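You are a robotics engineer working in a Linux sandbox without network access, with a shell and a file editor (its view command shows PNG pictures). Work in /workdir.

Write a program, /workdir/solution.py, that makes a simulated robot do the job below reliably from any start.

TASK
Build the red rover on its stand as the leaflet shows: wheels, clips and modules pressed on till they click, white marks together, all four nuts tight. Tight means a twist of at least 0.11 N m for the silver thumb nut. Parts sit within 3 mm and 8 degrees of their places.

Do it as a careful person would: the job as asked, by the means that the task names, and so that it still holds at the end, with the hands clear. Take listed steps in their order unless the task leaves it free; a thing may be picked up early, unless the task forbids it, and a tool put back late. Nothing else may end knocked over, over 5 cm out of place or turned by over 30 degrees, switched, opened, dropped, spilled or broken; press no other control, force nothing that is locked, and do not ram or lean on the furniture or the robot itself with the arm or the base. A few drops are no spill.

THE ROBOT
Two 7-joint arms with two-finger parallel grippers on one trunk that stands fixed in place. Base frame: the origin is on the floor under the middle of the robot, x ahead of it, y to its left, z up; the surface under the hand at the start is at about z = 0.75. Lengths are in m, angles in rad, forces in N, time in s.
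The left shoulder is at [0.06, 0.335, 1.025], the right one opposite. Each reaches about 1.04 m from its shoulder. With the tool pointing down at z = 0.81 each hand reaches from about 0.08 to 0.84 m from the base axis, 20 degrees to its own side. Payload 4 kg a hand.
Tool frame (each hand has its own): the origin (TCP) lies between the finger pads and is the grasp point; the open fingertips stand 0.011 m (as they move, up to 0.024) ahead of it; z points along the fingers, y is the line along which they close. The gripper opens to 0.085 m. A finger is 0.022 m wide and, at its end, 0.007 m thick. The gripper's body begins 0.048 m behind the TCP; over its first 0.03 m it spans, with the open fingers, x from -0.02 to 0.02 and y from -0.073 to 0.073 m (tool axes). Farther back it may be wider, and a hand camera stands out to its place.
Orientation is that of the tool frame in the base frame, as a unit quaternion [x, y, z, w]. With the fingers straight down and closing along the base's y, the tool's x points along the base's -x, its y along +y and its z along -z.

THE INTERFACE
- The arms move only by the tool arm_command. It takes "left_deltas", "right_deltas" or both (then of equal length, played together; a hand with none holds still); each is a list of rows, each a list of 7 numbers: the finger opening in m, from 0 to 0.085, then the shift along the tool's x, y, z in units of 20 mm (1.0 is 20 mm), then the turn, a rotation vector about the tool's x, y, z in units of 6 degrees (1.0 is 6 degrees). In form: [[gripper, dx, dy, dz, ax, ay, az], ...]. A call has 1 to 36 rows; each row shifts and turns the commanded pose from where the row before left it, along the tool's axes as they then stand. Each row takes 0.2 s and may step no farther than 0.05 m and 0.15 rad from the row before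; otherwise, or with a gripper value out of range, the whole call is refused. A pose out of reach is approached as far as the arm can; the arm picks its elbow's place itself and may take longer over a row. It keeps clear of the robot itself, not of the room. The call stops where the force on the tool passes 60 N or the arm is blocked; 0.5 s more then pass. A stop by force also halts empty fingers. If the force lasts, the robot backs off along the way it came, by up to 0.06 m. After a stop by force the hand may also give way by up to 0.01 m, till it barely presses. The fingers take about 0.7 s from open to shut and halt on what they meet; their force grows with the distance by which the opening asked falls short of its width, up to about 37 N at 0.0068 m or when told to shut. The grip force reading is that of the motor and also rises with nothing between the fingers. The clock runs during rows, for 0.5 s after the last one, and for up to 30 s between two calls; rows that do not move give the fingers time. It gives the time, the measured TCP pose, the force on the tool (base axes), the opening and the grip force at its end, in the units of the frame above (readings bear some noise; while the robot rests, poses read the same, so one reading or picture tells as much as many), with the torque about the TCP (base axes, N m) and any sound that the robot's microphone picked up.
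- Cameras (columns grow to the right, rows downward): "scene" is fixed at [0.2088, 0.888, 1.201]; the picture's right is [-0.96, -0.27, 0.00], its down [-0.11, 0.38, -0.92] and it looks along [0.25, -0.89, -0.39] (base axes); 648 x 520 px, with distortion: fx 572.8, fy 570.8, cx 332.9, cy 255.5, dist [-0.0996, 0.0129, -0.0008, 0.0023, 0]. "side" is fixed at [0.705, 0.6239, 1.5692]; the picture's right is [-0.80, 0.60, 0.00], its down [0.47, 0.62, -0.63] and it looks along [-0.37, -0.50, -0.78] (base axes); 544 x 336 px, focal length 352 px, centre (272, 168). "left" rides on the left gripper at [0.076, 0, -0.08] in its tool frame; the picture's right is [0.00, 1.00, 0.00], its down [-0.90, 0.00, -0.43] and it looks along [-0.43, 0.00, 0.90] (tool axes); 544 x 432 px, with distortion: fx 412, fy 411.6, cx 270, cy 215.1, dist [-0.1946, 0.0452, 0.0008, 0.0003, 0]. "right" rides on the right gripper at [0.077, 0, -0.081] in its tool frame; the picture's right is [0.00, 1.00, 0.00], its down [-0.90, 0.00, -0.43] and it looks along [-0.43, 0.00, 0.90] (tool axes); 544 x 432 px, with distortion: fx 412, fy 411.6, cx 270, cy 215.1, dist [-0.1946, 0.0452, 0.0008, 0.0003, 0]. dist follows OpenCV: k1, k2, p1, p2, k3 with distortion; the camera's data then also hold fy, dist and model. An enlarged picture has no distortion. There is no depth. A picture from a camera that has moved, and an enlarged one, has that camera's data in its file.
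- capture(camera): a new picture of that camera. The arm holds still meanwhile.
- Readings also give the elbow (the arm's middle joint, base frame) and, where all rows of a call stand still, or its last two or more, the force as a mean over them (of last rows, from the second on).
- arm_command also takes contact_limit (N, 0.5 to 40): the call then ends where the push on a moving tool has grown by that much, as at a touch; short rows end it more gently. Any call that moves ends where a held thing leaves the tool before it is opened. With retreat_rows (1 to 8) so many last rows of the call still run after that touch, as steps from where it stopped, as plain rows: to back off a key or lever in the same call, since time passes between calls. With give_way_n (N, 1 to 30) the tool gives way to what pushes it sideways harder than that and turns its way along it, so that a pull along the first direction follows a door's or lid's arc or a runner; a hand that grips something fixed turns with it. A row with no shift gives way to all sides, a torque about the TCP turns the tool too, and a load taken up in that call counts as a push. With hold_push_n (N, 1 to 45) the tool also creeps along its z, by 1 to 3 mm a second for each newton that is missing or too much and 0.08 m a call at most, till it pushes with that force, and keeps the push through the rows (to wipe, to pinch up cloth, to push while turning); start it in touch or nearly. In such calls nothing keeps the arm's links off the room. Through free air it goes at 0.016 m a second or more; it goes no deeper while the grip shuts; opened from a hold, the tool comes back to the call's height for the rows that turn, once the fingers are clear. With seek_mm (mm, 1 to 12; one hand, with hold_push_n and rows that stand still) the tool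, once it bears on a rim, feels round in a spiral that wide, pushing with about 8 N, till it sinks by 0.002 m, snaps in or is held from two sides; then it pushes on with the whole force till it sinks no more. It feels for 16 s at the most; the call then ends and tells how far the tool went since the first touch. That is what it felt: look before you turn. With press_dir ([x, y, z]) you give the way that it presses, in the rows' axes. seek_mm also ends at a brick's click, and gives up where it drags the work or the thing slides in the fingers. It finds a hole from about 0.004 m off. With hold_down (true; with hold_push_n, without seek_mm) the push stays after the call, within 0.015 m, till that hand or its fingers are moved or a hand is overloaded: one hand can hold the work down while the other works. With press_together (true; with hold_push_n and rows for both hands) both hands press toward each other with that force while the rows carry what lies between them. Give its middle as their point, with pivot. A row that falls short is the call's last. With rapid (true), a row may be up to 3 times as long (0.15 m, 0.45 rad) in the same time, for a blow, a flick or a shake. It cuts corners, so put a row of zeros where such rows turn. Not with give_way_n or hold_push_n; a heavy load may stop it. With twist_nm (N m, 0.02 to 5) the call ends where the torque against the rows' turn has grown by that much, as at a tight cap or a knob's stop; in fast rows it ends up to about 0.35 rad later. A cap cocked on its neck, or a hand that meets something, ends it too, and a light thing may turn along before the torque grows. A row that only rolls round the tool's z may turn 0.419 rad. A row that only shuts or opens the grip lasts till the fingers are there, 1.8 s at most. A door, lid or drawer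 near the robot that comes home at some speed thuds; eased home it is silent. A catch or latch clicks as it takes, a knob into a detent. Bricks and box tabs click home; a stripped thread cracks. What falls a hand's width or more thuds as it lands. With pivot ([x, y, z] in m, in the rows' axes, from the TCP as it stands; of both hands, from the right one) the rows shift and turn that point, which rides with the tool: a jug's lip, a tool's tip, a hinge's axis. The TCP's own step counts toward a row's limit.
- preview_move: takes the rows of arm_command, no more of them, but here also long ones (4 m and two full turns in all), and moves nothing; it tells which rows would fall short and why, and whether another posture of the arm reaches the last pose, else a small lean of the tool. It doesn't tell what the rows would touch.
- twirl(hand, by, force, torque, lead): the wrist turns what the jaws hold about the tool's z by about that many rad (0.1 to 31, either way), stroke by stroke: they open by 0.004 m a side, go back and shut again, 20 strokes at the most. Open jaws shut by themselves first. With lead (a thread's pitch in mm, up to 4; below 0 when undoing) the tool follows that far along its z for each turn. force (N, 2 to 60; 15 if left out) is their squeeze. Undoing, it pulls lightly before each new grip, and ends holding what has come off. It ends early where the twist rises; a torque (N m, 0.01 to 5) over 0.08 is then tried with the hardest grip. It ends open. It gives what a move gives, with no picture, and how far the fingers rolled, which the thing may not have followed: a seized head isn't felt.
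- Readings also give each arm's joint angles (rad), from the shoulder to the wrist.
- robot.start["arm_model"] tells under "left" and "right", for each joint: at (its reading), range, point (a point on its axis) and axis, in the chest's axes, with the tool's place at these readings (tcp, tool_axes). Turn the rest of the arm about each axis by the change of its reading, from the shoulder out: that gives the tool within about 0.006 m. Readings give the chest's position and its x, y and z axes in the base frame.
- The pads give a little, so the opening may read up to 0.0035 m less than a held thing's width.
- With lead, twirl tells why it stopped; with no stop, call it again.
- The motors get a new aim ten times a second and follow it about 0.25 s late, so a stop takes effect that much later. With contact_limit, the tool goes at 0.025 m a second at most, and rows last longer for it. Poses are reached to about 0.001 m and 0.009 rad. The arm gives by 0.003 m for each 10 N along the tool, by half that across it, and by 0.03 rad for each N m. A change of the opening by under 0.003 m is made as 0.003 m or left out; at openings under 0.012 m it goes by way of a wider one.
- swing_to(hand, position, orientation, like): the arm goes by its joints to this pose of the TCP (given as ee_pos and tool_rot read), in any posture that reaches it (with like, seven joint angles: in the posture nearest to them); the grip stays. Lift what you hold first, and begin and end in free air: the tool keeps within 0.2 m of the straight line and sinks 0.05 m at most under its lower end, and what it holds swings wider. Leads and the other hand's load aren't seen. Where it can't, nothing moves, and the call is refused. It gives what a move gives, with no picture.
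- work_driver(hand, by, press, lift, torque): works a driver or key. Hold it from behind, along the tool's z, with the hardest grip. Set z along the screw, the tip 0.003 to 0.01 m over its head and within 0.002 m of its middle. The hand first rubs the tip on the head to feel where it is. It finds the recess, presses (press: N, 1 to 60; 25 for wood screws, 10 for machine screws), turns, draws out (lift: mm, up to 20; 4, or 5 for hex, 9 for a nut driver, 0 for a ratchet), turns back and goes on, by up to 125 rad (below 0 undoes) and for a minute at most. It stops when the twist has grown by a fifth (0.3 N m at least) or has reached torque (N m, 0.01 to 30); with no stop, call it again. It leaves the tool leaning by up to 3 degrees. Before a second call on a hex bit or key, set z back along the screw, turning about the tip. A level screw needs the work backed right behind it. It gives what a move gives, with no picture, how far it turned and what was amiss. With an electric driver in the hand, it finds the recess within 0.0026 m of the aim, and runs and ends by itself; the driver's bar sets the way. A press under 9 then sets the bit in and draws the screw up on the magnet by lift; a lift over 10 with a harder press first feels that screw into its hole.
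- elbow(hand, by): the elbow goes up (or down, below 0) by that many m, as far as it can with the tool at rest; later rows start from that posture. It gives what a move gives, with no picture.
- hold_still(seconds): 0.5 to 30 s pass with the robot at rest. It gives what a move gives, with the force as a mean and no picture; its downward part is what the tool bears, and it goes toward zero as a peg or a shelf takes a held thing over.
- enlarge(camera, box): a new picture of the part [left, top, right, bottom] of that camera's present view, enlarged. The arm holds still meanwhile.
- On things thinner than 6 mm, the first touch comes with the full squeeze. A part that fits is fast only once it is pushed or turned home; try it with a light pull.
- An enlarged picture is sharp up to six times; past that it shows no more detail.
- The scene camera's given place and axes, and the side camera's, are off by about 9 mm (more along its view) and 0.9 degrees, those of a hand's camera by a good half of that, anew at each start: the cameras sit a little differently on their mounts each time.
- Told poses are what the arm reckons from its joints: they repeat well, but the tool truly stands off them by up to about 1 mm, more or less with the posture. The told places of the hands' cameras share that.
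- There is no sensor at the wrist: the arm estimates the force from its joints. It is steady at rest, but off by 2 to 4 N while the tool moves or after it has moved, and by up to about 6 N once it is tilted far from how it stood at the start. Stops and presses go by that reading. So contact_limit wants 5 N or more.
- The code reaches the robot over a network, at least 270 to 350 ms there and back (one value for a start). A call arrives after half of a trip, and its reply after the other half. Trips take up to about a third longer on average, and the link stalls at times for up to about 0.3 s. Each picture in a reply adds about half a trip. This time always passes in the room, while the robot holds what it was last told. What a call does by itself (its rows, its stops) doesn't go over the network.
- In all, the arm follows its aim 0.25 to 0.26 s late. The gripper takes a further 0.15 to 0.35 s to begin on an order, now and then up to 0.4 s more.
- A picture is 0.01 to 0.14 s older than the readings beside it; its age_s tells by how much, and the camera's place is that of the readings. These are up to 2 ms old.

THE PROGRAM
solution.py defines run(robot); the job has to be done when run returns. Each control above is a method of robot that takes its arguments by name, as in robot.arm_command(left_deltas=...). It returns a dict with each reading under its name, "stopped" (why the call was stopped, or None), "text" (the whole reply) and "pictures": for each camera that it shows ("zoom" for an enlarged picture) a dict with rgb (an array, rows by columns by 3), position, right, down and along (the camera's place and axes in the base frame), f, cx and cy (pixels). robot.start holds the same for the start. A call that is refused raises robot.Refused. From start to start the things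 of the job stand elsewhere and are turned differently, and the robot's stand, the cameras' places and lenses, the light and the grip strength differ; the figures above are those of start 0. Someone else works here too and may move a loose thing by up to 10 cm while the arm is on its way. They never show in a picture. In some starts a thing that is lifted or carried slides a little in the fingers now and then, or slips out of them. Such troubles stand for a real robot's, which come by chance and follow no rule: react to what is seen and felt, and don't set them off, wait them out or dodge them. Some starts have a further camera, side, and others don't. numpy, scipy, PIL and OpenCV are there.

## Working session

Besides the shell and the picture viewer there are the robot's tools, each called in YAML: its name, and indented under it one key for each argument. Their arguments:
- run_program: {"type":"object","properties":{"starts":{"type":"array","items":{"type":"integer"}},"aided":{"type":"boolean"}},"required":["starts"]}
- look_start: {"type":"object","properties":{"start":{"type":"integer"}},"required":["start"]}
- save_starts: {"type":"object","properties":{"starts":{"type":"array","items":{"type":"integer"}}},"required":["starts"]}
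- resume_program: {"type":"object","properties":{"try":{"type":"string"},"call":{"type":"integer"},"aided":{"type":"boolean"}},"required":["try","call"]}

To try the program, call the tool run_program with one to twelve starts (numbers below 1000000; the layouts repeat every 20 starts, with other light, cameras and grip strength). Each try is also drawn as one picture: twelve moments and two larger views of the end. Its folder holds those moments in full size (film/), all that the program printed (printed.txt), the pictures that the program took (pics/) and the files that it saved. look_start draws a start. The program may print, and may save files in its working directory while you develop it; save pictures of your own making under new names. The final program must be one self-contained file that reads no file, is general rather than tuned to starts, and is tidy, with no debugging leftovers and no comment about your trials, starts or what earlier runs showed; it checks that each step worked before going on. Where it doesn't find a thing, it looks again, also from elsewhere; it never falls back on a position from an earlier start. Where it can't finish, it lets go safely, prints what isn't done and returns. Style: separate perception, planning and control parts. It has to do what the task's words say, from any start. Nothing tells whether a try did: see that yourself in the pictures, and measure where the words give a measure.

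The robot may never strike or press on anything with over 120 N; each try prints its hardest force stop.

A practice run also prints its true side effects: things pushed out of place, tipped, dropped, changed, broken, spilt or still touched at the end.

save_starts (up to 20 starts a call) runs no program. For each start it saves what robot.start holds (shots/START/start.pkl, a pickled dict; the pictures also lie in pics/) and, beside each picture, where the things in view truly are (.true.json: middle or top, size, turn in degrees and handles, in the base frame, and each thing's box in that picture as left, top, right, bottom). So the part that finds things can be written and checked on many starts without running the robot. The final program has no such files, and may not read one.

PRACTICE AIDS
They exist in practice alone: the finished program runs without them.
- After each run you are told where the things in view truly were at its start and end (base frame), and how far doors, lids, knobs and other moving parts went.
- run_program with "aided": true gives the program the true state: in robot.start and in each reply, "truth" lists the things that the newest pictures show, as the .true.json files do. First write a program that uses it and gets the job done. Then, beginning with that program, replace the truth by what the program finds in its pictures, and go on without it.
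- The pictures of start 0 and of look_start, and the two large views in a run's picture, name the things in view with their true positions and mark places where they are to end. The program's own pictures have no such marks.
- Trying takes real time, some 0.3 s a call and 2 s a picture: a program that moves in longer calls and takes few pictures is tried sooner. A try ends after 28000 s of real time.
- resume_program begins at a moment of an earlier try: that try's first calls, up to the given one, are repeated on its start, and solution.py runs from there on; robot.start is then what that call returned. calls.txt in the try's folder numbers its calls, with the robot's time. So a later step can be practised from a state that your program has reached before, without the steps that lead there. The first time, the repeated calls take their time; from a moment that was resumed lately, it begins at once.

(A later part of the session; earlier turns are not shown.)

```bash
cd /workdir && cat src/i_builder.py
```

```text
from h_scout import *


# ======================================================================================
# Control: putting a held part into its seat
# ======================================================================================

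class Fitting:
    """Brings the part in an arm's fingers to its seat and makes it fast there."""

    TRIES = 4
    TOUCH, LIGHT_PUSH, PUSHES, HOLD_DOWN = 10, 12, (22, 34, 45), 40
    HOME, ENTERED, NEARLY_ENTERED, OVERRUN, RIM = 2 * MM, 2.8 * MM, 4.8 * MM, -5 * MM, 2.5 * MM
    ON_THREAD, PITCH_MM, RUN_DOWN, TIGHT, SQUEEZE = 6.5 * MM, 0.8, 30, 0.2, 15

    def __init__(self, scout, arm, move):
        self.scout, self.arm, self.helper, self.load = scout, arm, scout.other(arm), arm.load
        self.seat, self.grip, self.opening, self.feeling = move.seat, move.grip, move.openings[1], False
        self.way = scout.bench.chassis[:3, :3] @ move.seat.way
        self.begun = scout.bench.has_entered(move.seat, move.start)
        self.goal = scout.bench.nearest_place(move.seat, move.start) if self.begun else move.goal

    @property
    def tool(self):
        """Where the hand stands when the part is home."""
        return self.goal @ inv(self.load.T)

    @property
    def entry(self):
        return shifted(self.tool, -self.way * (RUN_UP + self.seat.depth))

    @property
    def missing(self):
        return (self.tool[:3, 3] - self.arm.T[:3, 3]) @ self.way

    @property
    def astray(self):
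        return np.linalg.norm(cross(self.tool[:3, 3] - self.arm.T[:3, 3], self.way)) > self.NEARLY_ENTERED

    def carry_out(self):
        """A part that was taken up in its seat may be fast there, so it is not lifted off first."""
        if not self.begun:
            self.arm.travel(shifted(self.entry, 0.03 * Z), self.scout.relief())
        if not (self.begun and self.seat.fixing == SCREWED):
            with self.chassis_held() if self.seat.steadied else contextlib.nullcontext():
                self.insert()
        if self.seat.fixing == SCREWED:
            self.tighten()

    def insert(self):
        """The first try goes by sight alone; the later ones also feel for the opening."""
        arm, go_in = self.arm, {LAID: self.lay, PRESSED: self.press, SCREWED: self.set_on_thread}[self.seat.fixing]
        arm.clicked = False
        if self.begun and go_in():
            return
        for attempt in range(self.TRIES):
            if self.begun or attempt:
                self.draw_back()
            else:
                self.line_up()
            self.line_up()
            self.feeling = attempt > 0
            if go_in():
                return
            if arm.popped:
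                break
        self.draw_back()
        raise Setback(f"the {self.seat.kind.name} would not go in")

    def draw_back(self):
        self.arm.move(shifted(self.arm.T, self.way * ((self.entry[:3, 3] - self.arm.T[:3, 3]) @ self.way)))

    @contextlib.contextmanager
    def chassis_held(self):
        """The other hand holds the rover down on its stand meanwhile."""
        helper, hand = self.helper, self.arm.solids() + hand_solids(self.arm.span, self.tool)
        goal = self.scout.planner.holding_pose(helper.chain, hand)
        if goal is None:
            raise Setback("the rover cannot be held down")
        helper.set_fingers(0)
        helper.travel(shifted(goal, HOVER * Z), self.scout.relief(hand))
        try:
            if helper.move(shifted(goal, 0.015 * Z)):
                raise Setback("the rover cannot be held down")
            helper.move(shifted(goal, -3 * MM * Z), contact_limit=self.TOUCH)
            helper.press(helper.aim(-Z - 0.35 * self.seat.sideways * self.way), self.HOLD_DOWN, 8, hold_down=True)
            yield
        finally:
            helper.relax()
            helper.rise(HOVER)
            self.scout.park(helper, hand)

    def line_up(self):
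        """Look at the held part and at its seat, and bring the one before the other."""
        arm, load = self.arm, self.load
        view = arm.capture()
        _, T = sight_held(self.seat.kind, arm.T @ load.T, view, arm.T)
        load.T = inv(arm.T) @ T
        self.goal = seen_seat(self.seat, self.goal, view, self.scout.bench,
                              [(self.seat.kind.solid, T), *self.helper.solids()])
        shift, angle = gap_between(arm.T, self.entry)
        if shift > 0.7 * MM or angle > 0.008:
            if arm.move(*([shifted(self.entry, 0.015 * Z)] if shift > 0.02 else []), self.entry):
                raise Setback(f"the {arm.side} arm was stopped before the seat")

    def within(self, depth):
        return self.missing < depth or self.arm.clicked

    def slide_in(self, depth):
        """Go on, with a light push where the part catches, till it is within `depth` of home or goes no farther."""
        arm, before = self.arm, math.inf
        while not (self.within(depth) or arm.popped) and self.missing < before - 2 * MM:
            before = self.missing
            arm.move(shifted(arm.T, (self.missing + MM) * self.way), contact_limit=self.TOUCH)
            if not self.within(depth):
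                arm.press(self.way, self.LIGHT_PUSH, 3)
                arm.relax()

    def feed(self, depth):
        """Slide the part in, feeling for the opening where it meets a rim.

        Feeling round with a wheel that is on its shaft already would lever the motor out.
        """
        self.slide_in(depth)
        for _ in range(2 * self.feeling):
            before = self.missing
            if self.within(depth) or self.arm.popped or (self.seat.sideways and before < self.seat.depth - self.RIM):
                break
            self.arm.press(self.way, self.LIGHT_PUSH, 3, seek_mm=3)
            self.arm.relax()
            if self.missing > before - MM:
                break
            self.slide_in(depth)
        return self.within(depth)

    def lay(self):
        return self.feed(self.HOME) and not self.astray

    def press(self):
        """Press the part on till it clicks; one that has done so before may have stayed fast."""
        arm, part = self.arm, self.load.part
        if self.feed(self.ENTERED) or self.missing < self.NEARLY_ENTERED:
            self.push()
            if not (arm.clicked or arm.popped or self.seat.sideways) and self.missing < self.ENTERED:
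                self.push_with_fingertips()
        part.clicked = arm.clicked or (part.clicked and self.missing < self.HOME)
        if not (part.clicked or arm.load):
            arm.rise(HOVER)
            raise Setback(f"the {part.kind.name} did not click")
        return part.clicked

    def push(self):
        """Push ever harder till the part clicks, and once more should it spring out again."""
        arm = self.arm
        for _ in range(3):
            for force in self.PUSHES:
                if not (self.within(self.OVERRUN) or arm.popped):
                    arm.press(arm.aim(self.way), force, 6)
            arm.relax()
            if not (arm.clicked and arm.popped):
                return
            arm.clicked = arm.popped = False

    def push_with_fingertips(self):
        """Let go of the part, in case the fingers bear on something beside it, and push on its top."""
        arm, solid, R = self.arm, self.seat.kind.solid, self.arm.T[:3, :3]
        top = apply(self.goal, solid.tops(np.eye(4), [0], [0]).item() * Z)
        touch = pose(top - R @ [8 * MM * np.clip(-10 * R[2, 0], -1, 1), 0, fingertip(0)], R)
        if self.scout.relief().hand_room(0, touch)[0] < 0:
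            return
        arm.unload()
        self.load.T = inv(touch) @ self.goal
        arm.set_fingers(self.opening)
        arm.rise(0.045)
        arm.set_fingers(0)
        if not arm.move(shifted(touch, 8 * MM * Z), contact_limit=self.TOUCH):
            arm.move(touch, contact_limit=self.TOUCH)
            self.push()

    def set_on_thread(self):
        on = self.feed(self.ON_THREAD)
        self.arm.relax()
        return on

    def tighten(self):
        """Take the nut anew, squarely over its stud, and run it down till it takes the twist that makes it tight."""
        arm, square, rolled, resisted = self.arm, shifted(self.goal @ self.grip, -1.5 * MM * self.way), 0.0, 0
        arm.unload()
        arm.set_fingers(self.load.width + 8 * MM)
        while rolled < 2 * self.RUN_DOWN:
            upright = Rotation.align_vectors([square[:3, 2]], [arm.T[:3, 2]])[0].as_matrix() @ arm.T[:3, :3]
            arm.move(pose(square[:3, 3], upright))
            stopped, angle = arm.twirl(by=31, force=self.SQUEEZE, torque=self.TIGHT, lead=self.PITCH_MM)
            rolled, resisted = rolled + max(angle, 1), resisted + 1 if stopped and "torque asked" in stopped else 0
            if resisted > (rolled < self.RUN_DOWN):
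                return
            if arm.width < self.load.width:
                break
        arm.set_fingers(self.load.width + 8 * MM)
        arm.rise(HOVER)
        self.load.part.lose()
        raise Setback("the nut did not come tight")


# ======================================================================================
# Control: building the rover
# ======================================================================================

class Builder:
    TOUCH = 8
    MOVES_A_PART, SPARE_MOVES = 4, 8
    CLEAR, SEATED = 0.42, 0.25

    def __init__(self, robot):
        self.scout, self.steps = Scout(robot), leaflet_steps()

    @property
    def bench(self):
        return self.scout.bench

    def open_seats(self, step):
        return [seat for seat in step if not (self.bench and self.bench.filling(seat))]

    def build(self):
        if self.scout.planner is None:
            self.scout.survey()
        moves = collections.Counter()
        while step := next(filter(self.open_seats, self.steps), None):
            moves[step[0]] += 1
            if moves[step[0]] > self.MOVES_A_PART * len(step) + self.SPARE_MOVES:
                raise Setback(f"the {self.open_seats(step)[0].kind.name} could not be fitted")
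            try:
                self.advance(self.open_seats(step))
            except Setback as setback:
                self.report(setback)

    def report(self, setback):
        print(f"Trying again: {setback}.")

    def advance(self, seats):
        """Make one move toward filling these seats."""
        wanted = [part for part in self.bench.parts if not part.seat and any(seat.kind is part.kind for seat in seats)]
        for part in wanted:
            if part.T is None:
                self.scout.find_again(part, seats)
        move = self.scout.planner.next_move(seats)
        if move.cost == math.inf:
            for part in wanted:
                part.lose()
            raise Setback(f"no way was found to fit the {seats[0].kind.name}")
        arm = self.scout.arms[move.hand]
        self.scout.make_way(arm)
        if self.pick(arm, move):
            arm.popped = False
            try:
                self.deliver(arm, move)
            except Setback as setback:
                if not isinstance(setback, Slipped):
                    move.part.failed_grips.append(move.grip)
                self.empty_hand(arm, move)
                raise
            finally:
                if arm.popped:
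                    self.doubt_nearest(move)

    def doubt_nearest(self, move):
        """Something has come loose near the move's goal: have what had clicked there pressed home again."""
        pressed = [part for part in self.bench.parts if part.seat and part.seat.fixing == PRESSED]
        pressed.sort(key=lambda part: np.linalg.norm(part.middle - move.goal[:3, 3]))
        for part in pressed[:2 if move.part.seat and move.seat.sideways else 1]:
            part.seat = None

    def pick(self, arm, move):
        """Take the part; False if it has turned out to lie otherwise than was planned for."""
        part, planned = move.part, move.start @ move.grip
        arm.set_fingers(FULLY_OPEN)
        arm.travel(shifted(planned, HOVER * Z), self.scout.relief())
        others = self.bench.things(but=part)
        score, found = sight(part.kind, move.start, arm.capture(), self.bench, others)
        if score < BELIEVED:
            self.bench.letdowns.append((part.kind, part.middle))
        if score < (BELIEVED if part.sought else self.CLEAR):
            part.lose()
            raise Setback(f"the {part.kind.name} is not where it was")
        part.T, tool = found, found @ move.grip
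        shift, angle = gap_between(planned, tool)
        if shift > 5 * MM or angle > 10 * DEG or self.scout.planner.relief(others).hand_room(move.openings[0], tool)[0] < 0:
            return False
        arm.set_fingers(move.openings[0])
        stopped = arm.move(shifted(tool, 0.05 * Z)) or arm.move(tool, contact_limit=self.TOUCH)
        if not stopped:
            arm.set_fingers(0)
        if stopped or not -3.5 * MM < arm.width - move.width < 2 * MM:
            part.failed_grips.append(move.grip)
            arm.set_fingers(move.openings[0])
            arm.rise(HOVER)
            part.lose()
            raise Setback(f"the {part.kind.name} could not be gripped")
        held = inv(move.grip)
        arm.load = Load(part, nudged(held, twist_between(held, inv(arm.T) @ found) * [1, 0, 1, 0, 1, 0]), move.width)
        move.start = found
        part.take()
        return True

    def deliver(self, arm, move):
        """Bring the held part to its seat, or to the spot where it is to be gripped anew."""
        if move.seat is None:
            self.put_down(arm, move.goal, move.openings[1])
        else:
            Fitting(self.scout, arm, move).carry_out()
            self.release(arm, move.openings[1])
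            self.inspect(arm, move.part, move.seat)

    def put_down(self, arm, goal, opening):
        load = arm.load
        arm.travel(shifted(goal @ inv(load.T), 0.045 * Z), self.scout.relief())
        _, T = sight_held(load.part.kind, arm.T @ load.T, arm.capture(), arm.T)
        load.T = inv(arm.T) @ T
        tool = goal @ inv(load.T)
        arm.move(shifted(tool, 0.035 * Z), shifted(tool, -0.5 * MM * Z), contact_limit=self.TOUCH)
        blocked = arm.T[2, 3] - tool[2, 3] > 6 * MM
        self.release(arm, opening)
        if blocked:
            load.part.lose()

    def release(self, arm, opening):
        if arm.load:
            arm.unload()
            arm.set_fingers(opening)
        arm.rise(HOVER)

    def empty_hand(self, arm, move):
        """After a setback, put the part back where it was taken from, unless it has fallen already."""
        try:
            if arm.load:
                arm.rest(1)
                self.put_down(arm, move.start, move.openings[0])
        except Slipped:
            arm.unload().lose()
            arm.rise(0.04)
        except Setback:
            self.let_go(arm)
            move.part.lose()

    def inspect(self, arm, part, seat):
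        """Make sure by pictures that the part sits in its seat; one that has clicked or come tight is fast there."""
        arm.set_fingers(FULLY_OPEN)
        seen = self.shown_seated(part, seat, [arm.capture()]) or self.shown_seated(
            part, seat, self.scout.look_round(part.middle, 0.25, 30, (0, -180)))
        if not seen and seat.fixing == LAID:
            part.lose()
            raise Setback(f"the {part.kind.name} is not in its seat")
        if not seen:
            print(f"The {part.kind.name} is fast, but the pictures do not show it well.")
        part.T, part.seat = self.bench.place_of(seat), seat

    def shown_seated(self, part, seat, views):
        if not views:
            return False
        self.bench.shift_tray(tray_motion(views, self.bench))
        return seen_in_seat(seat, views, self.bench, self.bench.things(but=part))[0] > self.SEATED

    def finish(self):
        """Leave both hands empty and clear of the work, and say what is left to do."""
        for arm in sorted(self.scout.arms, key=lambda arm: arm.load is None):
            try:
                if arm.load:
                    self.let_go(arm)
                self.scout.park(arm)
            except Setback as setback:
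                print(f"The {arm.side} hand is not parked: {setback}.")
        missing = [seat.kind.name for step in self.steps for seat in self.open_seats(step)]
        print("Not fitted: " + ", ".join(missing) + "." if missing else "The rover is built.")

    def let_go(self, arm):
        """Lower the held part onto whatever is under it and open the fingers."""
        opening = min(FULLY_OPEN, arm.load.width + 8 * MM)
        with contextlib.suppress(Slipped):
            arm.move(shifted(arm.T, (self.bench.ground(arm.T[:3, 3]) - arm.T[2, 3]) * Z), contact_limit=self.TOUCH)
        self.release(arm, opening)


def run(robot):
    builder = Builder(robot)
    try:
        builder.build()
    except Setback as setback:
        print(f"Giving up: {setback}.")
    builder.finish()
```

```bash
cd /workdir && cat src/d_search.py
```

```text
from c_vision import *


# ======================================================================================
# Perception: finding things on the bench
# ======================================================================================

LEVEL_FIT = spread([0.01, 0.01, 0.3 * MM], [0.003, 0.003, 0.3])
TILTED_FIT = spread([0.01, 0.01, 0.005], [0.2, 0.2, 0.3])
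BELIEVED, FOUND, SURE = 0.3, 0.4, 0.45


@dataclass(eq=False)
class Part:
    kind: Kind
    T: np.ndarray = None
    seat: Seat = None
    held: bool = False
    sought: bool = False
    clicked: bool = False
    last_seen: np.ndarray = None
    failed_grips: list = field(default_factory=list)

    @property
    def middle(self):
        return apply(self.T, self.kind.solid.middle)

    def lose(self):
        if self.T is not None:
            self.last_seen, self.T = self.middle, None

    def take(self):
        self.lose()
        self.held = True

    def put(self, T):
        self.T, self.held, self.sought = T, False, False

    def grudges(self, grips):
        """An extra cost for the grips that are like those which have failed on this part."""
        return sum(1.5 * ((grips.poses[:, :3, :3] * failed[:3, :3]).sum((1, 2)) > 2.9) for failed in self.failed_grips)


class Bench:
    """What is known to stand on the bench, and where."""

    def __init__(self, chassis):
        self.chassis = self.tray = chassis
        self.leaflet = None
        self.parts = [Part(kind) for kind, count in KIT.items() for _ in range(count)]
        self.letdowns = []

    def ground(self, points):
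        """The height of the tray's floor or the bench under these points."""
        local = np.abs(apply(inv(self.tray), points)[..., :2])
        return self.tray[2, 3] + MM * np.where((local < np.array(TRAY_HALF) * MM).all(-1), TRAY_LEVEL, BENCH_LEVEL)

    def fixtures(self):
        return [(CHASSIS, self.chassis), *((solid, self.tray) for solid in TRAY),
                *([] if self.leaflet is None else [(LEAFLET, self.leaflet)]),
                *((part.kind.solid, part.T) for part in self.parts if part.seat)]

    def loose(self, but=None):
        return [part for part in self.parts if part.T is not None and not part.seat and part is not but]

    def things(self, but=None):
        """All solids but the given part's, as (solid, pose) pairs."""
        everything = self.fixtures() + [(part.kind.solid, part.T) for part in self.loose()]
        return [(solid, T) for solid, T in everything if but is None or T is not but.T]

    def top(self):
        """The rover's uppermost plate, as a (solid, pose) pair."""
        decks = [(DECK.solid, part.T) for part in self.parts if part.seat and part.kind is DECK]
        return decks[0] if decks else (CHASSIS, self.chassis)

    def shift_tray(self, motion):
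        """Move the tray with all that is on it."""
        for part in self.parts:
            if part.seat or (part.T is not None and self.off_tray(part.middle) == 0):
                part.T = motion @ part.T
        self.chassis = self.tray = motion @ self.chassis

    def off_tray(self, point):
        return np.linalg.norm(np.maximum(np.abs(apply(inv(self.tray), point)[:2]) - np.array(TRAY_HALF) * MM, 0))

    def doubt(self, kind, T):
        """How much less a find counts for lying far out, or where a close look has shown no such part."""
        middle = apply(T, kind.solid.middle)
        return (0.12 * ramp(self.off_tray(middle), 0.09, 0.2)
                + 0.08 * sum(other is kind and np.linalg.norm(middle - point) < 0.012 for other, point in self.letdowns))

    def filling(self, seat):
        return next((part for part in self.parts if part.seat is seat), None)

    def place_of(self, seat):
        """The pose that a part is to have in this seat."""
        base = self.filling(seat.on).T @ inv(seat.on.T) if seat.on else self.chassis
        return base @ seat.T

    def nearest_place(self, seat, T):
        """Of the part's like turns in this seat, the one that is nearest to T."""
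        return min(self.place_of(seat) @ seat.kind.twins, key=lambda place: gap_between(place, T)[1])

    def has_entered(self, seat, T):
        """Whether a part at T stands in this seat, if only some of the way."""
        place, way = self.nearest_place(seat, T), self.chassis[:3, :3] @ seat.way
        rest = place[:3, 3] - T[:3, 3]
        return np.linalg.norm(cross(rest, way)) < 4 * MM and rest @ way < seat.depth + MM and gap_between(place, T)[1] < 0.35

    def lattice(self, step, level=None):
        """Points all over the place where parts may lie, on the ground or at a given height."""
        xs, ys = np.arange(-0.35 + step / 2, 0.19, step), np.arange(-0.595 + step / 2, 0.595, step)
        points = apply(self.tray, np.stack(np.meshgrid(xs, ys, 0, indexing="ij"), -1)[:, :, 0])
        points[..., 2] = self.ground(points) if level is None else level
        return points

    def lies_level(self, kind, T):
        """The pose laid flat on the ground, if nothing is near that could prop the part up; else None."""
        rest = min(kind.rests, key=lambda rest: kind.tipped(T, rest))
        up = min((rest @ twin for twin in kind.twins), key=lambda R: -R[2, :3] @ T[2, :3])[2, :3]
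        if not kind.fold and abs(up[2]) < 0.99:
            up = np.r_[unit(T[2, :2] + 1e-9) * np.linalg.norm(up[:2]), up[2]]
        R = Rotation.align_vectors([Z], [T[:3, :3] @ up])[0].as_matrix() @ T[:3, :3]
        middle = apply(T, kind.solid.middle)
        flat = pose(middle - R @ kind.solid.middle, R)
        flat[2, 3] += self.ground(middle) - apply(flat, kind.solid.vertices)[:, 2].min()
        lifted = shifted(flat, 0.5 * MM * Z)
        propped = np.ptp(self.ground(apply(flat, kind.solid.vertices))) > 0 or any(
            clearance(kind.solid, lifted, solid, where, MM) < 0.5 * MM for solid, where in self.fixtures())
        return None if propped or kind.tipped(T, rest) > 0.2 or abs(flat[2, 3] - T[2, 3]) > 0.005 else flat


class Terrain:
    """The height of the ground and the other things on a millimetre grid round a part that lies about at T."""

    TIPS = [rot(angle * DEG * Z) @ X for angle in range(0, 360, 20)]

    def __init__(self, solid, T, bench, others):
        middle, reach = apply(T, solid.middle), solid.radius + 8 * MM
        self.solid, self.corner = solid, middle[:2] - reach
        xs, ys = (np.arange(low, low + 2 * reach, MM) for low in self.corner)
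        self.heights = np.float32(bench.ground(np.stack(np.meshgrid(xs, ys, 0, indexing="ij"), -1)[:, :, 0]))
        for other, where in others:
            if other.box_distance(apply(inv(where), [middle]))[0] < reach:
                self.heights = np.maximum(self.heights, other.tops(where, xs, ys))
        self.cloud = solid.skin(max(2 * MM, solid.radius / 25))

    def least_height(self, points, heights):
        cells = np.clip(np.round((points[..., :2] - self.corner) / MM).astype(int), 0, np.array(heights.shape) - 1)
        return (points[..., 2] - heights[cells[..., 0], cells[..., 1]]).min(-1)

    def let_down(self, T):
        """The pose in which the part comes to rest from T."""
        middle, R = apply(T, self.solid.middle), T[:3, :3]
        for step in np.repeat([5, 2.5, 1], 4) * DEG:
            turns = np.array([R] + [rot(step * axis) @ R for axis in self.TIPS])
            falls = self.least_height(middle + (self.cloud - self.solid.middle) @ turns.transpose(0, 2, 1), self.heights)
            R = turns[np.argmax(falls - 1e-5 * (np.arange(len(turns)) > 0))]
        return pose(middle - falls.max() * Z - R @ self.solid.middle, R)

    def misfit(self, T):
        """How far the part would float or be sunk in at T."""
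        points, window = apply(T, self.cloud), np.ones((5, 5))
        return max(0, self.least_height(points, cv2.dilate(self.heights, window)),
                   -self.least_height(points, cv2.erode(self.heights, window)))


def paint_map(views, paint, points, others=()):
    """The mean share of a paint at each point, over the views that show the point."""
    flat = points.reshape(-1, 3)
    total, count = np.zeros((2, len(flat)), np.float32)
    for view in views:
        pixels = view.project(flat)
        shown = np.flatnonzero(view.inside(pixels))
        share = view.paints[paint][tuple(np.round(pixels[shown]).astype(int).T[::-1])] / 255
        painted = share > 0.1
        seen = np.ones(len(shown), bool)
        seen[painted] = ~view.hidden(flat[shown[painted]], others, slack=-0.02)
        total[shown] += share * seen
        count[shown] += 1
    return (total / np.maximum(count, 1)).reshape(points.shape[:-1])


def peaks(scores, apart, least, most):
    """Indices of the highest local maxima that lie so many cells apart."""
    scores = scores.astype(np.float32)
    tops = np.argwhere((scores >= cv2.dilate(scores, np.ones((2 * apart + 1,) * 2))) & (scores > least))
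    return [tuple(top) for top in tops[np.argsort(-scores[tuple(tops.T)])][:most]]


def best_views(views, solid, T, others, most):
    """The views that show a solid at about this place largest and with the least in the way."""
    middle = apply(T, solid.middle)
    probes = middle + min(solid.radius, 0.05) * np.array([0 * X, X, -X, Y, -Y])
    near = [view for view in views if view.inside(view.project(probes)).sum() >= 3]
    worths = [view.shows(probes, others).mean() ** 3 * view.scale(middle) * unit(view.eye - middle)[2] for view in near]
    return [near[i] for i in np.argsort(worths)[::-1][:most] if worths[i] > 0.15 * max(worths)]


def sweep(solid, T, view, offsets):
    """How well a view bears out a solid at each of these level offsets from T."""
    outline = outline_of(solid, T, view, most=70)
    if len(outline.points) < 12:
        return np.zeros(offsets.shape[:-1])
    level = offsets[..., :2].astype(np.float32)

    def slopes(points):
        return np.stack([view.project(points + 5e-3 * axis) - view.project(points - 5e-3 * axis) for axis in (X, Y)]) / 1e-2

    middle = apply(T, solid.middle)
    drift = (view.project(middle + offsets) - view.project(middle) + 0.5).astype(np.float32)

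    def gather(maps, layers, world):
        pixels, skew = view.project(world).astype(np.float32), (slopes(world) - slopes(middle[None])).astype(np.float32)
        u, v = (np.clip((level @ skew[..., k] + pixels[:, k] + drift[..., k, None]).astype(np.int32), 0, view.size[k] - 1)
                for k in (0, 1))
        return maps.ravel()[(layers * view.size[1] + v) * view.size[0] + u] * np.float32(1 / 255)

    world, _, normals = outline.project(T, view)
    bins = np.round(np.arctan2(normals[:, 1], normals[:, 0]) / math.pi * EDGE_BINS).astype(int) % EDGE_BINS
    scores = gather(view.edge_maps, bins, world) @ (outline.weights / outline.weights.sum())
    points, paints, _ = face_points(solid, T, view, across=7)
    if len(points):
        scores = scores * (0.25 + 0.75 * gather(view.paints, paints, apply(T, points)).mean(-1))
    return scores


def guesses(solid, poses, views, radius, pixel):
    """Slide each pose over the level, as far as `radius`: (score, pose) at the best places."""
    line = np.arange(-math.ceil(radius / pixel), math.ceil(radius / pixel) + 1) * pixel
    offsets = np.stack(np.meshgrid(line, line, 0), -1)[:, :, 0]
    found = []
    for T in poses:
        scores = np.mean([sweep(solid, T, view.coarse(T[:3, 3], pixel), offsets) for view in views], 0)
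        found += [(scores[at], shifted(T, offsets[at])) for at in peaks(scores, 4, 0.05, 3)]
    return found


def best_of(fits):
    """The (score, pose) pair with the highest score."""
    return max(fits, key=lambda pair: pair[0], default=(0, None))


def distinct(found, solid, most):
    """The best of the (score, pose) pairs that are not much alike."""
    kept = []
    for score, T in sorted(found, key=lambda pair: -pair[0]):
        corners = apply(T, [solid.low, solid.high])
        if all(np.abs(corners - apply(other, [solid.low, solid.high])).max() > 0.3 * solid.radius for _, other in kept):
            kept.append((score, T))
            if len(kept) == most:
                break
    return kept


def red_spot(views):
    """Roughly where the red chassis stands: the reddest patch of its size on the bench."""
    step = 0.005
    points = np.stack(np.meshgrid(np.arange(0.15, 0.9, step), np.arange(-0.6, 0.6, step), 0.78, indexing="ij"), -1)[:, :, 0]
    shares = paint_map(views, RED, points)
    scores = cv2.GaussianBlur(shares, (0, 0), 0.045 / step) - cv2.GaussianBlur(shares, (0, 0), 0.12 / step)
    return points[np.unravel_index(scores.argmax(), scores.shape)]


def find_chassis(view, middle):
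    poses = [pose(middle, rot(yaw * Z)) for yaw in np.arange(0, 360, 6) * DEG]
    fits = [fit_pose(CHASSIS, T, [view], spread(0.02, [0.01, 0.01, 0.2]), 0.008)
            for _, T in distinct(guesses(CHASSIS, poses, [view], 0.07, 0.003), CHASSIS, 4)]
    return best_of((support(CHASSIS, T, view)[0], T) for T in fits)


def find_leaflet(views, bench):
    """The leaflet's pose: it stands behind the tray and faces the robot."""
    foot = bench.tray @ pose([-0.2, 0, BENCH_LEVEL * MM])
    views = best_views(views, LEAFLET_SHEET, foot, (), 5)
    poses = [foot @ pose([0, y, 0], rot(yaw * Z)) for yaw in np.arange(-16, 17, 2) * DEG for y in (-0.12, 0, 0.12)]
    fits = [fit_pose(LEAFLET_SHEET, T, views, LEVEL_FIT, 0.012)
            for _, T in distinct(guesses(LEAFLET_SHEET, poses, views[:2], 0.07, 0.005), LEAFLET_SHEET, 3)]
    return best_of((joint_support(LEAFLET_SHEET, T, views), T) for T in fits)


def settle(kind, T, views, bench, others, reach):
    """Fit a part that lies about at T to the views: (support, pose)."""
    def fitted(start, prior, *reaches):
        for length in reaches:
            start = fit_pose(kind.solid, start, views, prior, length, others, most=200)
        return start

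    flat = bench.lies_level(kind, T)
    fits = [] if flat is None else [fitted(flat, LEVEL_FIT, reach)]
    if fits and bench.lies_level(kind, fits[0]) is not None:
        return joint_support(kind.solid, fits[0], views, others), fits[0]
    terrain = Terrain(kind.solid, T, bench, bench.things())
    fits += [fitted(start, TILTED_FIT, reach, reach / 2) for start in (T, terrain.let_down(T))]
    doubts = [0.3 * ramp(terrain.misfit(T), 3 * MM, 7 * MM) + 0.04 * (T is not fits[0] or flat is None) for T in fits]
    return best_of((joint_support(kind.solid, T, views, others) - doubt, T) for T, doubt in zip(fits, doubts))


def beside(T):
    """Poses round T, for a fit that may have stuck next to the true one."""
    return [shifted(T, rot(angle * DEG * Z) @ X * 4 * MM) for angle in range(0, 360, 60)]


def likely_spots(kind, views, bench, others, centre, radius, level):
    """Points where a part of this kind may lie, each with how far round it to look."""
    if kind.paint in HUES:
        step, reach = 0.004, 0.018
        points = bench.lattice(step, level)
        masks = [(solid, T) for solid, T in others if level is None or solid is LEAFLET or kind.paint in solid.paints]
        shares = paint_map(views, kind.paint, points + (0.026 if kind is DECK else 0.014) * Z, masks)
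        shares = cv2.GaussianBlur(shares, (0, 0), min(kind.solid.radius, 0.035) / 4 / step)
        spots = [points[at] for at in peaks(shares, 4, 0.04, 10)]
    else:
        reach = 0.036
        spots = bench.lattice(0.07, level).swapaxes(0, 1).reshape(-1, 3)
    return [(spot, reach) for spot in spots if np.linalg.norm((spot - centre)[:2]) < radius + reach]


def overlaps(solid, T, other, where):
    """Whether two placed solids would have to be in the same place."""
    middle = apply(inv(where) @ T, [solid.middle])
    return (clearance(solid, T, other, where, MM) < -2 * MM or other.distance(middle)[0] < 0
            or (other is not CHASSIS and np.linalg.norm(middle - other.middle) < 0.8 * (solid.high - solid.low).min()))


def apart(fits, solid, others, most):
    """The best of the (score, pose) pairs that overlap neither each other nor the other things."""
    kept = []
    for score, T in sorted(fits, key=lambda pair: -pair[0]):
        taken = others + [(solid, other) for _, other in kept]
        if len(kept) < most and not any(overlaps(solid, T, *other) for other in taken):
            kept.append((score, T))
    return kept


def find_parts(kind, count, views, bench, centre, radius, any_rest=False, levels=(None,)):
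    """Up to `count` parts of a kind, other than those already known: (support, pose) pairs.

    They are sought on the ground, or else at the given heights.
    """
    solid, others = kind.solid, bench.things()
    tall = [(other, T) for other, T in others if other not in TRAY]
    pixel = max(solid.radius / (30 if kind is DECK else 16), 1.2 * MM)
    rests = kind.rests if any_rest else kind.rests[:len(kind.ups)]
    poses = [T for rest in rests for T in kind.turns_of(rest, min(15 * DEG, 3.2 * pixel / solid.radius))]
    spots = [spot for level in levels for spot in likely_spots(kind, views, bench, tall, centre, radius, level)]
    found = []
    for spot, reach in spots:
        spot = spot + (0.008 * Z if kind is DECK else 0)
        seeing = best_views(views, solid, shifted(poses[0], spot), tall, 2 if len(poses) > 4 else 4)
        if seeing:
            found += distinct(guesses(solid, [shifted(T, spot) for T in poses], seeing, reach, pixel), solid, 5)

    middles = np.reshape([apply(T, solid.middle) for _, T in found], (-1, 3))
    free = np.all([other.distance(apply(inv(T), middles)) > 2 * MM for other, T in tall], 0)
    found = list(itertools.compress(found, free))

    def judged(T):
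        seeing = best_views(views, solid, T, tall, 4)
        score, T = settle(kind, T, seeing, bench, tall, 2.5 * pixel) if seeing else (0, T)
        return score - bench.doubt(kind, T), T

    fits, kept, candidates = [], [], distinct(found, solid, 12 + 12 * count)
    while candidates and (len(kept) < count or kept[-1][0] < SURE):
        fits += [judged(T) for _, T in candidates[:6 + 2 * count]]
        kept, candidates = apart(fits, solid, tall, count), candidates[6 + 2 * count:]
    return apart(fits + [judged(start) for _, T in kept for start in beside(T)], solid, tall, count)


def has_gone(part, views, bench):
    """Whether views that show a part's place well do not show the part."""
    solid, others = part.kind.solid, bench.things(but=part)
    seeing = [view for view in views if face_points(solid, part.T, view, others)[2] > 0.7]
    return len(seeing) > 1 and joint_support(solid, fit_pose(solid, part.T, seeing, spread(2 * MM, 0.05), 3 * MM, others),
                                             seeing, others) < 0.7 * BELIEVED


def sight(kind, T, view, bench, others):
    """Fit a part that should lie at T, or else the other way round, to a close picture: (support, pose)."""
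    def fitted(start):
        flat = bench.lies_level(kind, start)
        prior = spread(1.5 * MM, 0.06) if flat is None else spread([3 * MM, 3 * MM, 0.5 * MM], [0.003, 0.003, 0.1])
        found = fit_pose(kind.solid, start if flat is None else flat, [view], prior, 3 * MM, others)
        return support(kind.solid, found, view, others)[0], found

    score, found = fitted(T)
    rivals = [found, *beside(T), *([found @ turn(math.pi * Z)] if kind.fold == 1 and found[2, 2] > 0.9 else [])]
    rival, elsewhere = best_of(map(fitted, rivals))
    return (rival, elsewhere) if rival > score + 0.02 else (score, found)


def sight_held(kind, T, view, tool, width):
    """Fit a part in the fingers, between which it can only slide and turn: (support, pose).

    It is taken to have stayed at T unless the picture says otherwise, the more clearly
    the more it has turned or gone sideways rather than sunk.
    """
    pads = [(fingers(round(width / MM) - 2), tool)]

    def edge_length(where):
        return outline_of(kind.shaded, where, view, pads, most=4000).weights.sum() + 1

    def moved(where):
        return apply(where, kind.solid.middle) - apply(T, kind.solid.middle)

    def fitted(start, slide, sink, angle, reach):
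        prior = spread([1, 0.4 * MM, 1], [0.012, angle, 0.012], tool[:3, :3]) + spread([slide, slide, sink], 1)
        found = fit_pose(kind.shaded, start, [view], prior, reach, pads)
        return support(kind.shaded, found, view, pads)[0] * min(1, 1.1 * edge_length(found) / edge_length(T)), found

    def doubt(where):
        return 0.04 + 0.1 * ramp(np.linalg.norm(moved(where)[:2]), MM, 3 * MM) + 0.1 * ramp(gap_between(T, where)[1], 0.05, 0.3)

    score, steady = fitted(T, 0.6 * MM, 0.6 * MM, 0.03, 2 * MM)
    if score > SURE and np.linalg.norm(moved(steady)) < MM:
        return score, steady
    slides = [shifted(T, -drop * Z) for drop in np.arange(0, 13, 3) * MM]
    turns = [pose(tool[:3, 3], rot(angle * DEG * tool[:3, 1])) @ pose(-tool[:3, 3]) for angle in (0, -10, 10, -22, 22)]
    fits = [fitted(slid, 0.5 * MM, 2 * MM, 0.03, 2.5 * MM) for slid in slides]
    fits += [fitted(turned @ slid, 2 * MM, 2 * MM, 0.1, 2.5 * MM) for slid in slides for turned in turns]
    return best_of([(score, steady)] + [(rival - doubt(found), found) for rival, found in fits if rival > BELIEVED])


def seen_in_seat(seat, views, bench, others, raised=0.0):
    """Fit a part to the views in its seat, or so far out of it: (support, pose)."""
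    start = shifted(bench.place_of(seat), -raised * bench.chassis[:3, :3] @ seat.way)
    T = fit_pose(seat.kind.solid, start, views, spread(MM, 0.02), 2.5 * MM, others)
    return joint_support(seat.kind.shaded, T, views, others), T


def slide_of(solid, T, views, others):
    """The level motion by which a solid has left T, if the views clearly show one."""
    fitted, prior = T, spread([0.005, 0.005, 0.8 * MM], [0.002, 0.002, 0.006])
    for reach in (7 * MM, 2 * MM):
        fitted = fit_pose(solid, fitted, views, prior, reach, others, most=600)
    motion = pose(fitted[:3, 3] * (1, 1, 0), rot(wrap(heading(fitted) - heading(T)) * Z)) @ pose(T[:3, 3] * (-1, -1, 0))
    slid = np.linalg.norm(apply(motion @ T, solid.vertices) - apply(T, solid.vertices), axis=1).max()
    clear = joint_support(solid, fitted, views, others) > max(BELIEVED, joint_support(solid, T, views, others) + 0.08)
    return motion if clear and slid > 2 * MM else np.eye(4)


def tray_motion(views, bench):
    solid, T = bench.top()
    return slide_of(solid, T, views, [(other, where) for other, where in bench.things() if other is not solid])


def seen_seat(seat, goal, view, bench, in_hand):
    """The goal of a part, shifted to where this picture shows its seat to be."""
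    def all_but(T):
        return [(solid, where) for solid, where in bench.things() if where is not T or solid in TRAY] + in_hand

    nominal = bench.nearest_place(seat, goal)
    motion = goal @ inv(nominal)
    solid, T = bench.top()
    motion = slide_of(solid, motion @ T, [view], all_but(T)) @ motion
    base = bench.filling(seat.on) if seat.on else None
    solid, T = (base.kind.solid, base.T) if base else (CHASSIS, bench.chassis)
    return fit_pose(solid, motion @ T, [view], spread(0.8 * MM, 0.003), 2 * MM, all_but(T), most=600) @ inv(T) @ nominal
```

```bash
cd /workdir && cat src/h_scout.py src/g_arm.py
```

```text
from g_arm import *


# ======================================================================================
# Control: looking round
# ======================================================================================

class Scout:
    """Moves the hands' cameras about and keeps the picture of the bench up to date."""

    CALIBRATION_VIEWS = {"right": ((0, 25), (-90, 25), (-180, 25), (-270, 65)),
                         "left": ((-90, 65), (0, 25), (-180, 25), (-270, 25))}
    SURVEY_VIEWS = [(-0.02, y, -180) for y in (0.1, 0.28, 0.44)] + [(0.11, y, 0) for y in (0.44, 0.28, 0.1)]
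    UNSEEN = Solid([box((-400, 400), (-900, 900), (-100, 90), BARE), box((190, 400), (-900, 900), (0, 220), BARE)])

    def __init__(self, robot):
        self.robot = robot
        self.arms = [Arm(robot, side) for side in ("right", "left")]
        self.bench = self.planner = None
        self.centre = red_spot([View(picture) for picture in robot.start["pictures"].values()])

    def relief(self, extra=()):
        if self.planner is None:
            return Relief([(self.UNSEEN, pose(self.centre))], self.centre[2])
        return self.planner.relief([*self.bench.things(), *extra])

    def park(self, arm, extra=()):
        if not arm.parked:
            yaw = -100 * DEG if arm.side == "left" else -170 * DEG
            arm.travel(pose([0.3, 0, 1.1] + 0.55 * arm.outward, upright_tool(yaw)), self.relief(extra))
            arm.parked = True

    def other(self, arm):
        return self.arms[arm is self.arms[0]]

    def make_way(self, arm):
        self.park(self.other(arm))

    def look_at(self, arm, point, distance, yaw, slant):
        """A picture of a point from about the wanted side; a list, as there may be no way to get one."""
        self.make_way(arm)
        arm.set_fingers(FULLY_OPEN)
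        relief = self.relief()
        for goal in viewpoints(arm.chain, point, distance, yaw * DEG, slant * DEG)[:40]:
            way = relief.hand_room(FULLY_OPEN, goal)[0] >= WIDE_BERTH and arm.way_to(goal, relief)
            if way:
                arm.travel(goal, relief, way)
                return [arm.capture()]
        return []

    def calibrate_on_chassis(self, arm):
        """Find the chassis and, by it, the true seat of the hand's camera; returns the pictures."""
        views, chassis = [], self.bench and self.bench.chassis
        for yaw, slant in self.CALIBRATION_VIEWS[arm.side]:
            views += self.look_at(arm, self.centre, 0.32, yaw, slant)
            if chassis is None and views:
                score, found = find_chassis(views[-1], self.centre)
                if score > BELIEVED:
                    chassis, self.centre = pose(found[:3, 3], rot(heading(found) * Z)), found[:3, 3]
        if chassis is None:
            raise Setback("the chassis was not found")
        pads = pad_view(views)
        mount = rough_mount(pads)
        for view in views:
            view.T = view.told @ mount
        chassis = fit_pose(CHASSIS, chassis, views, spread([0.02, 0.02, 0.01], [0.002, 0.002, 0.1]), 0.01)
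        chassis, arm.correction = calibrate(views, pads, chassis, mount)
        if joint_support(CHASSIS, chassis, views) < BELIEVED:
            raise Setback(f"the {arm.side} camera could not be calibrated")
        self.bench = self.bench or Bench(chassis)
        offset = self.bench.chassis[:3, 3] - chassis[:3, 3]
        arm.bias, arm.T = arm.bias + offset, shifted(arm.T, offset)
        for view in views:
            view.T = shifted(view.T, offset)
        return views

    def scan_side(self, arm):
        """Pictures of the half of the bench that lies on this arm's side."""
        return [view for ahead, aside, yaw in self.SURVEY_VIEWS for view in
                self.look_at(arm, self.centre + [ahead, 0, -0.025] + aside * arm.outward, 0.38, yaw, 20)]

    def survey(self):
        views = []
        for arm in self.arms:
            views += self.calibrate_on_chassis(arm) + self.scan_side(arm)
            if self.bench.leaflet is None:
                views += self.look_at(arm, self.centre + [0.22, -0.03, 0.08], 0.5, 0, 55)
                self.bench.leaflet = find_leaflet(views, self.bench)[1]
        self.planner = Planner(self.bench, [arm.chain for arm in self.arms])
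        for any_rest, kind in itertools.product((False, True), KIT):
            self.identify(kind, [dict(views=views, centre=self.centre, radius=1.0, any_rest=any_rest)])

    def identify(self, kind, searches, least=BELIEVED):
        """Give the parts of this kind that have no place yet the places that the searches bear out best."""
        missing, fits = [part for part in self.bench.parts if part.kind is kind and part.T is None and not part.held], []
        for search in searches if missing else ():
            fits = apart(fits + find_parts(kind, len(missing), bench=self.bench, **search), kind.solid, [], len(missing))
            if len(fits) == len(missing) and fits[-1][0] > FOUND:
                break
        for part, (score, T) in zip(missing, fits):
            if score > least:
                part.T = T

    def look_round(self, point, distance, slant, yaws):
        """Pictures of a point from several sides, by the hand that is better placed for it."""
        arm = self.arms[int(point[1] > (0.15 if self.arms[1].parked else -0.15))]
        return [view for yaw in yaws for view in self.look_at(arm, point, distance, yaw, slant)]

    def find_in_seats(self, part, seats, views):
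        """Give a lost part its place, if it has stayed on one of these seats."""
        others = self.bench.things()
        fits = [seen_in_seat(seat, views, self.bench, others, raised) for seat in seats if seat.kind is part.kind
                for raised in np.arange(0, min(seat.depth, 0.023) + MM, 2.5 * MM)]
        score, T = best_of(fits)
        if score > 1.2 * BELIEVED and not any(overlaps(part.kind.solid, T, other.kind.solid, other.T)
                                              for other in self.bench.loose()):
            part.T = T

    def searches_round(self, point, radius, views):
        """Searches for a part near a point: lying as usual, lying anyhow, and fallen onto the rover."""
        searches = [dict(views=views, centre=point, radius=radius, any_rest=any_rest) for any_rest in (False, True)]
        top = self.bench.top()[1][:3, 3]
        if np.linalg.norm((point - top)[:2]) < radius + 0.06:
            searches.append(dict(views=views, centre=top, radius=0.11, any_rest=True,
                                 levels=top[2] + np.arange(0, 50, 7) * MM))
        return searches

    def searches_everywhere(self, views):
        yield from self.searches_round(self.centre, 1.0, views + [view for arm in self.arms for view in self.scan_side(arm)])

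    def find_again(self, part, seats):
        """Look for a part that is not where it was, first round that place, and for neighbours that have moved too."""
        bench, views, nearby, part.sought = self.bench, [], [], True
        if part.last_seen is not None:
            point = np.r_[part.last_seen[:2], bench.ground(part.last_seen)]
            views = self.look_round(point, 0.38, 18, (0, -90, -180))
            nearby = self.searches_round(point, 0.14, views)
            for other in bench.loose():
                if np.linalg.norm(other.middle - point) < 0.16 and has_gone(other, views, bench):
                    other.lose()
                    self.identify(other.kind, nearby[:2], FOUND)
            self.find_in_seats(part, seats, views)
        self.identify(part.kind, itertools.chain(nearby, self.searches_everywhere(views)))
from f_grips import *


# ======================================================================================
# Control: one arm and its camera
# ======================================================================================

class Setback(Exception):
    """A step did not go as planned."""


class Refusal(Setback):
    """The robot would not take a command."""


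class Slipped(Setback):
    """The part has left the fingers."""


@dataclass
class Load:
    """A part in the fingers, its pose in the tool frame and the width by which it is held."""
    part: Part
    T: np.ndarray
    width: float


class Arm:
    LONGEST_CALL = 36

    def __init__(self, robot, side):
        self.robot, self.side = robot, side
        self.outward = Y if side == "left" else -Y
        start = robot.start
        self.chain = Chain(start["arm_model"][side], pose(start["chest position"], np.transpose(start["chest axes"])))
        self.correction, self.bias = np.eye(4), np.zeros(3)
        self.opening, self.load, self.parked = FULLY_OPEN, None, False
        self.clicked = self.popped = False
        self.note(start)

    def note(self, reply):
        """Take in the readings of a reply; returns why its call was stopped, or None."""
        self.reply = reply
        self.T = pose(self.reading("ee_pos") + self.bias, Rotation.from_quat(self.reading("tool_rot")).as_matrix())
        self.q, self.width = self.reading("joint angles"), float(self.reading("grip_width"))
        self.clicked |= bool(re.search(r"heard:.*(snap|click)", reply["text"]))
        self.popped |= bool(re.search(r"heard:.*pop", reply["text"]))
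        if self.load and self.width < self.load.width - 6 * MM:
            raise Slipped(f"the {self.load.part.kind.name} has left the fingers")
        return reply["stopped"]

    def reading(self, name):
        return np.array(self.reply[f"{self.side}_{name}"])

    @property
    def span(self):
        """How far apart the fingers truly stand."""
        return self.load.width if self.load else min(self.width, FULLY_OPEN)

    def command(self, control, **arguments):
        try:
            return self.note(getattr(self.robot, control)(**arguments))
        except self.robot.Refused as refusal:
            raise Refusal(f"{control} was refused for the {self.side} arm: {refusal}") from None

    def play(self, rows, **options):
        return self.command("arm_command", **{f"{self.side}_deltas": rows}, **options)

    def move(self, *goals, **options):
        """Go straight through these poses; returns why it was stopped, or None."""
        path = [T for A, B in zip([self.T, *goals], goals) for T in straight(A, B)]
        steps = [inv(A) @ B for A, B in zip([self.T, *path], path)]
        rows = [[self.opening, *(step[:3, 3] / 0.02).tolist(), *(rotvec(step) / (6 * DEG)).tolist()] for step in steps]
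        for first in range(0, len(rows), self.LONGEST_CALL):
            if self.play(rows[first:first + self.LONGEST_CALL], **options):
                break
        return self.reply["stopped"]

    def rise(self, height):
        return self.move(shifted(self.T, height * Z))

    def stay(self, count=1, **options):
        return self.play([[self.opening, 0, 0, 0, 0, 0, 0]] * count, **options)

    def rest(self, seconds=0.5):
        self.command("hold_still", seconds=seconds)

    def relax(self):
        """Stop pushing: make the pose that the hand has the one that it aims at."""
        self.swing(self.T, self.q, splits=0)

    def set_fingers(self, opening):
        if abs(opening - self.opening) > 1e-4:
            self.opening = float(opening)
            self.stay()

    def press(self, way, force, count, **options):
        """Push along a direction of the base frame with this force for so many rows."""
        return self.stay(count, hold_push_n=force, press_dir=(way @ self.T[:3, :3]).tolist(), **options)

    def aim(self, way):
        """How to press so that a firm push acts along `way`: an arm that bears down also shoves outward."""
        return unit(way + 0.2 * way[2] * unit((self.T[:3, 3] - self.chain.points[1]) * (1, 1, 0)))

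    def twirl(self, **how):
        """Turn what is between the fingers; returns why that ended, or None, and how far they have rolled."""
        stopped = self.command("twirl", hand=self.side, **how)
        self.opening = min(self.width, FULLY_OPEN)
        rolled = re.search(r"fingers rolled: *(-?[\d.]+)", self.reply["text"])
        return stopped, float(rolled[1]) if rolled else 0.0

    def unload(self):
        """Take the held part to be lying where the hand has it; returns the part."""
        load, self.load = self.load, None
        load.part.put(self.T @ load.T)
        return load.part

    def swing(self, goal, posture, splits=2):
        """Go by the joints, in halves where the whole way is refused."""
        try:
            return self.command("swing_to", hand=self.side, position=(goal[:3, 3] - self.bias).tolist(),
                                orientation=Rotation.from_matrix(goal[:3, :3]).as_quat().tolist(), like=posture.tolist())
        except Refusal:
            if not splits:
                raise
        halfway = (self.q + posture) / 2
        return (self.swing(shifted(self.chain.forward(halfway)[0][0], self.bias), halfway, splits - 1)
                or self.swing(goal, posture, splits - 1))

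    def solids(self):
        return hand_solids(self.span, self.T)

    def way_to(self, goal, relief):
        load = apply(self.load.T, self.load.part.kind.solid.skin(5 * MM)) if self.load else None
        return route(self.chain, self.T, self.q, goal, relief, self.span, load)

    def travel(self, goal, relief, stops=None):
        """Go to a pose over the top of everything."""
        stops = stops or self.way_to(goal, relief)
        if not stops:
            raise Setback(f"the {self.side} arm has no free way")
        self.parked = False
        stopped = ((not np.allclose(stops[0], self.T) and self.move(stops[0]))
                   or any(self.swing(stop, self.chain.solve(stop)[0][0]) for stop in stops[1:])
                   or (not np.allclose(stops[-1], goal) and self.move(goal)))
        if stopped:
            raise Setback(f"the {self.side} arm was stopped on its way: {self.reply['stopped']}")

    def capture(self):
        self.rest()
        picture = self.robot.capture(camera=self.side)["pictures"][self.side]
        self.T[:3, :3] = (View(picture).told @ inv(CAMERA_IN_TOOL))[:3, :3]
        return View(picture, apply(self.T, CAMERA_IN_TOOL[:3, 3]), self.correction, self.solids()[:1])
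```

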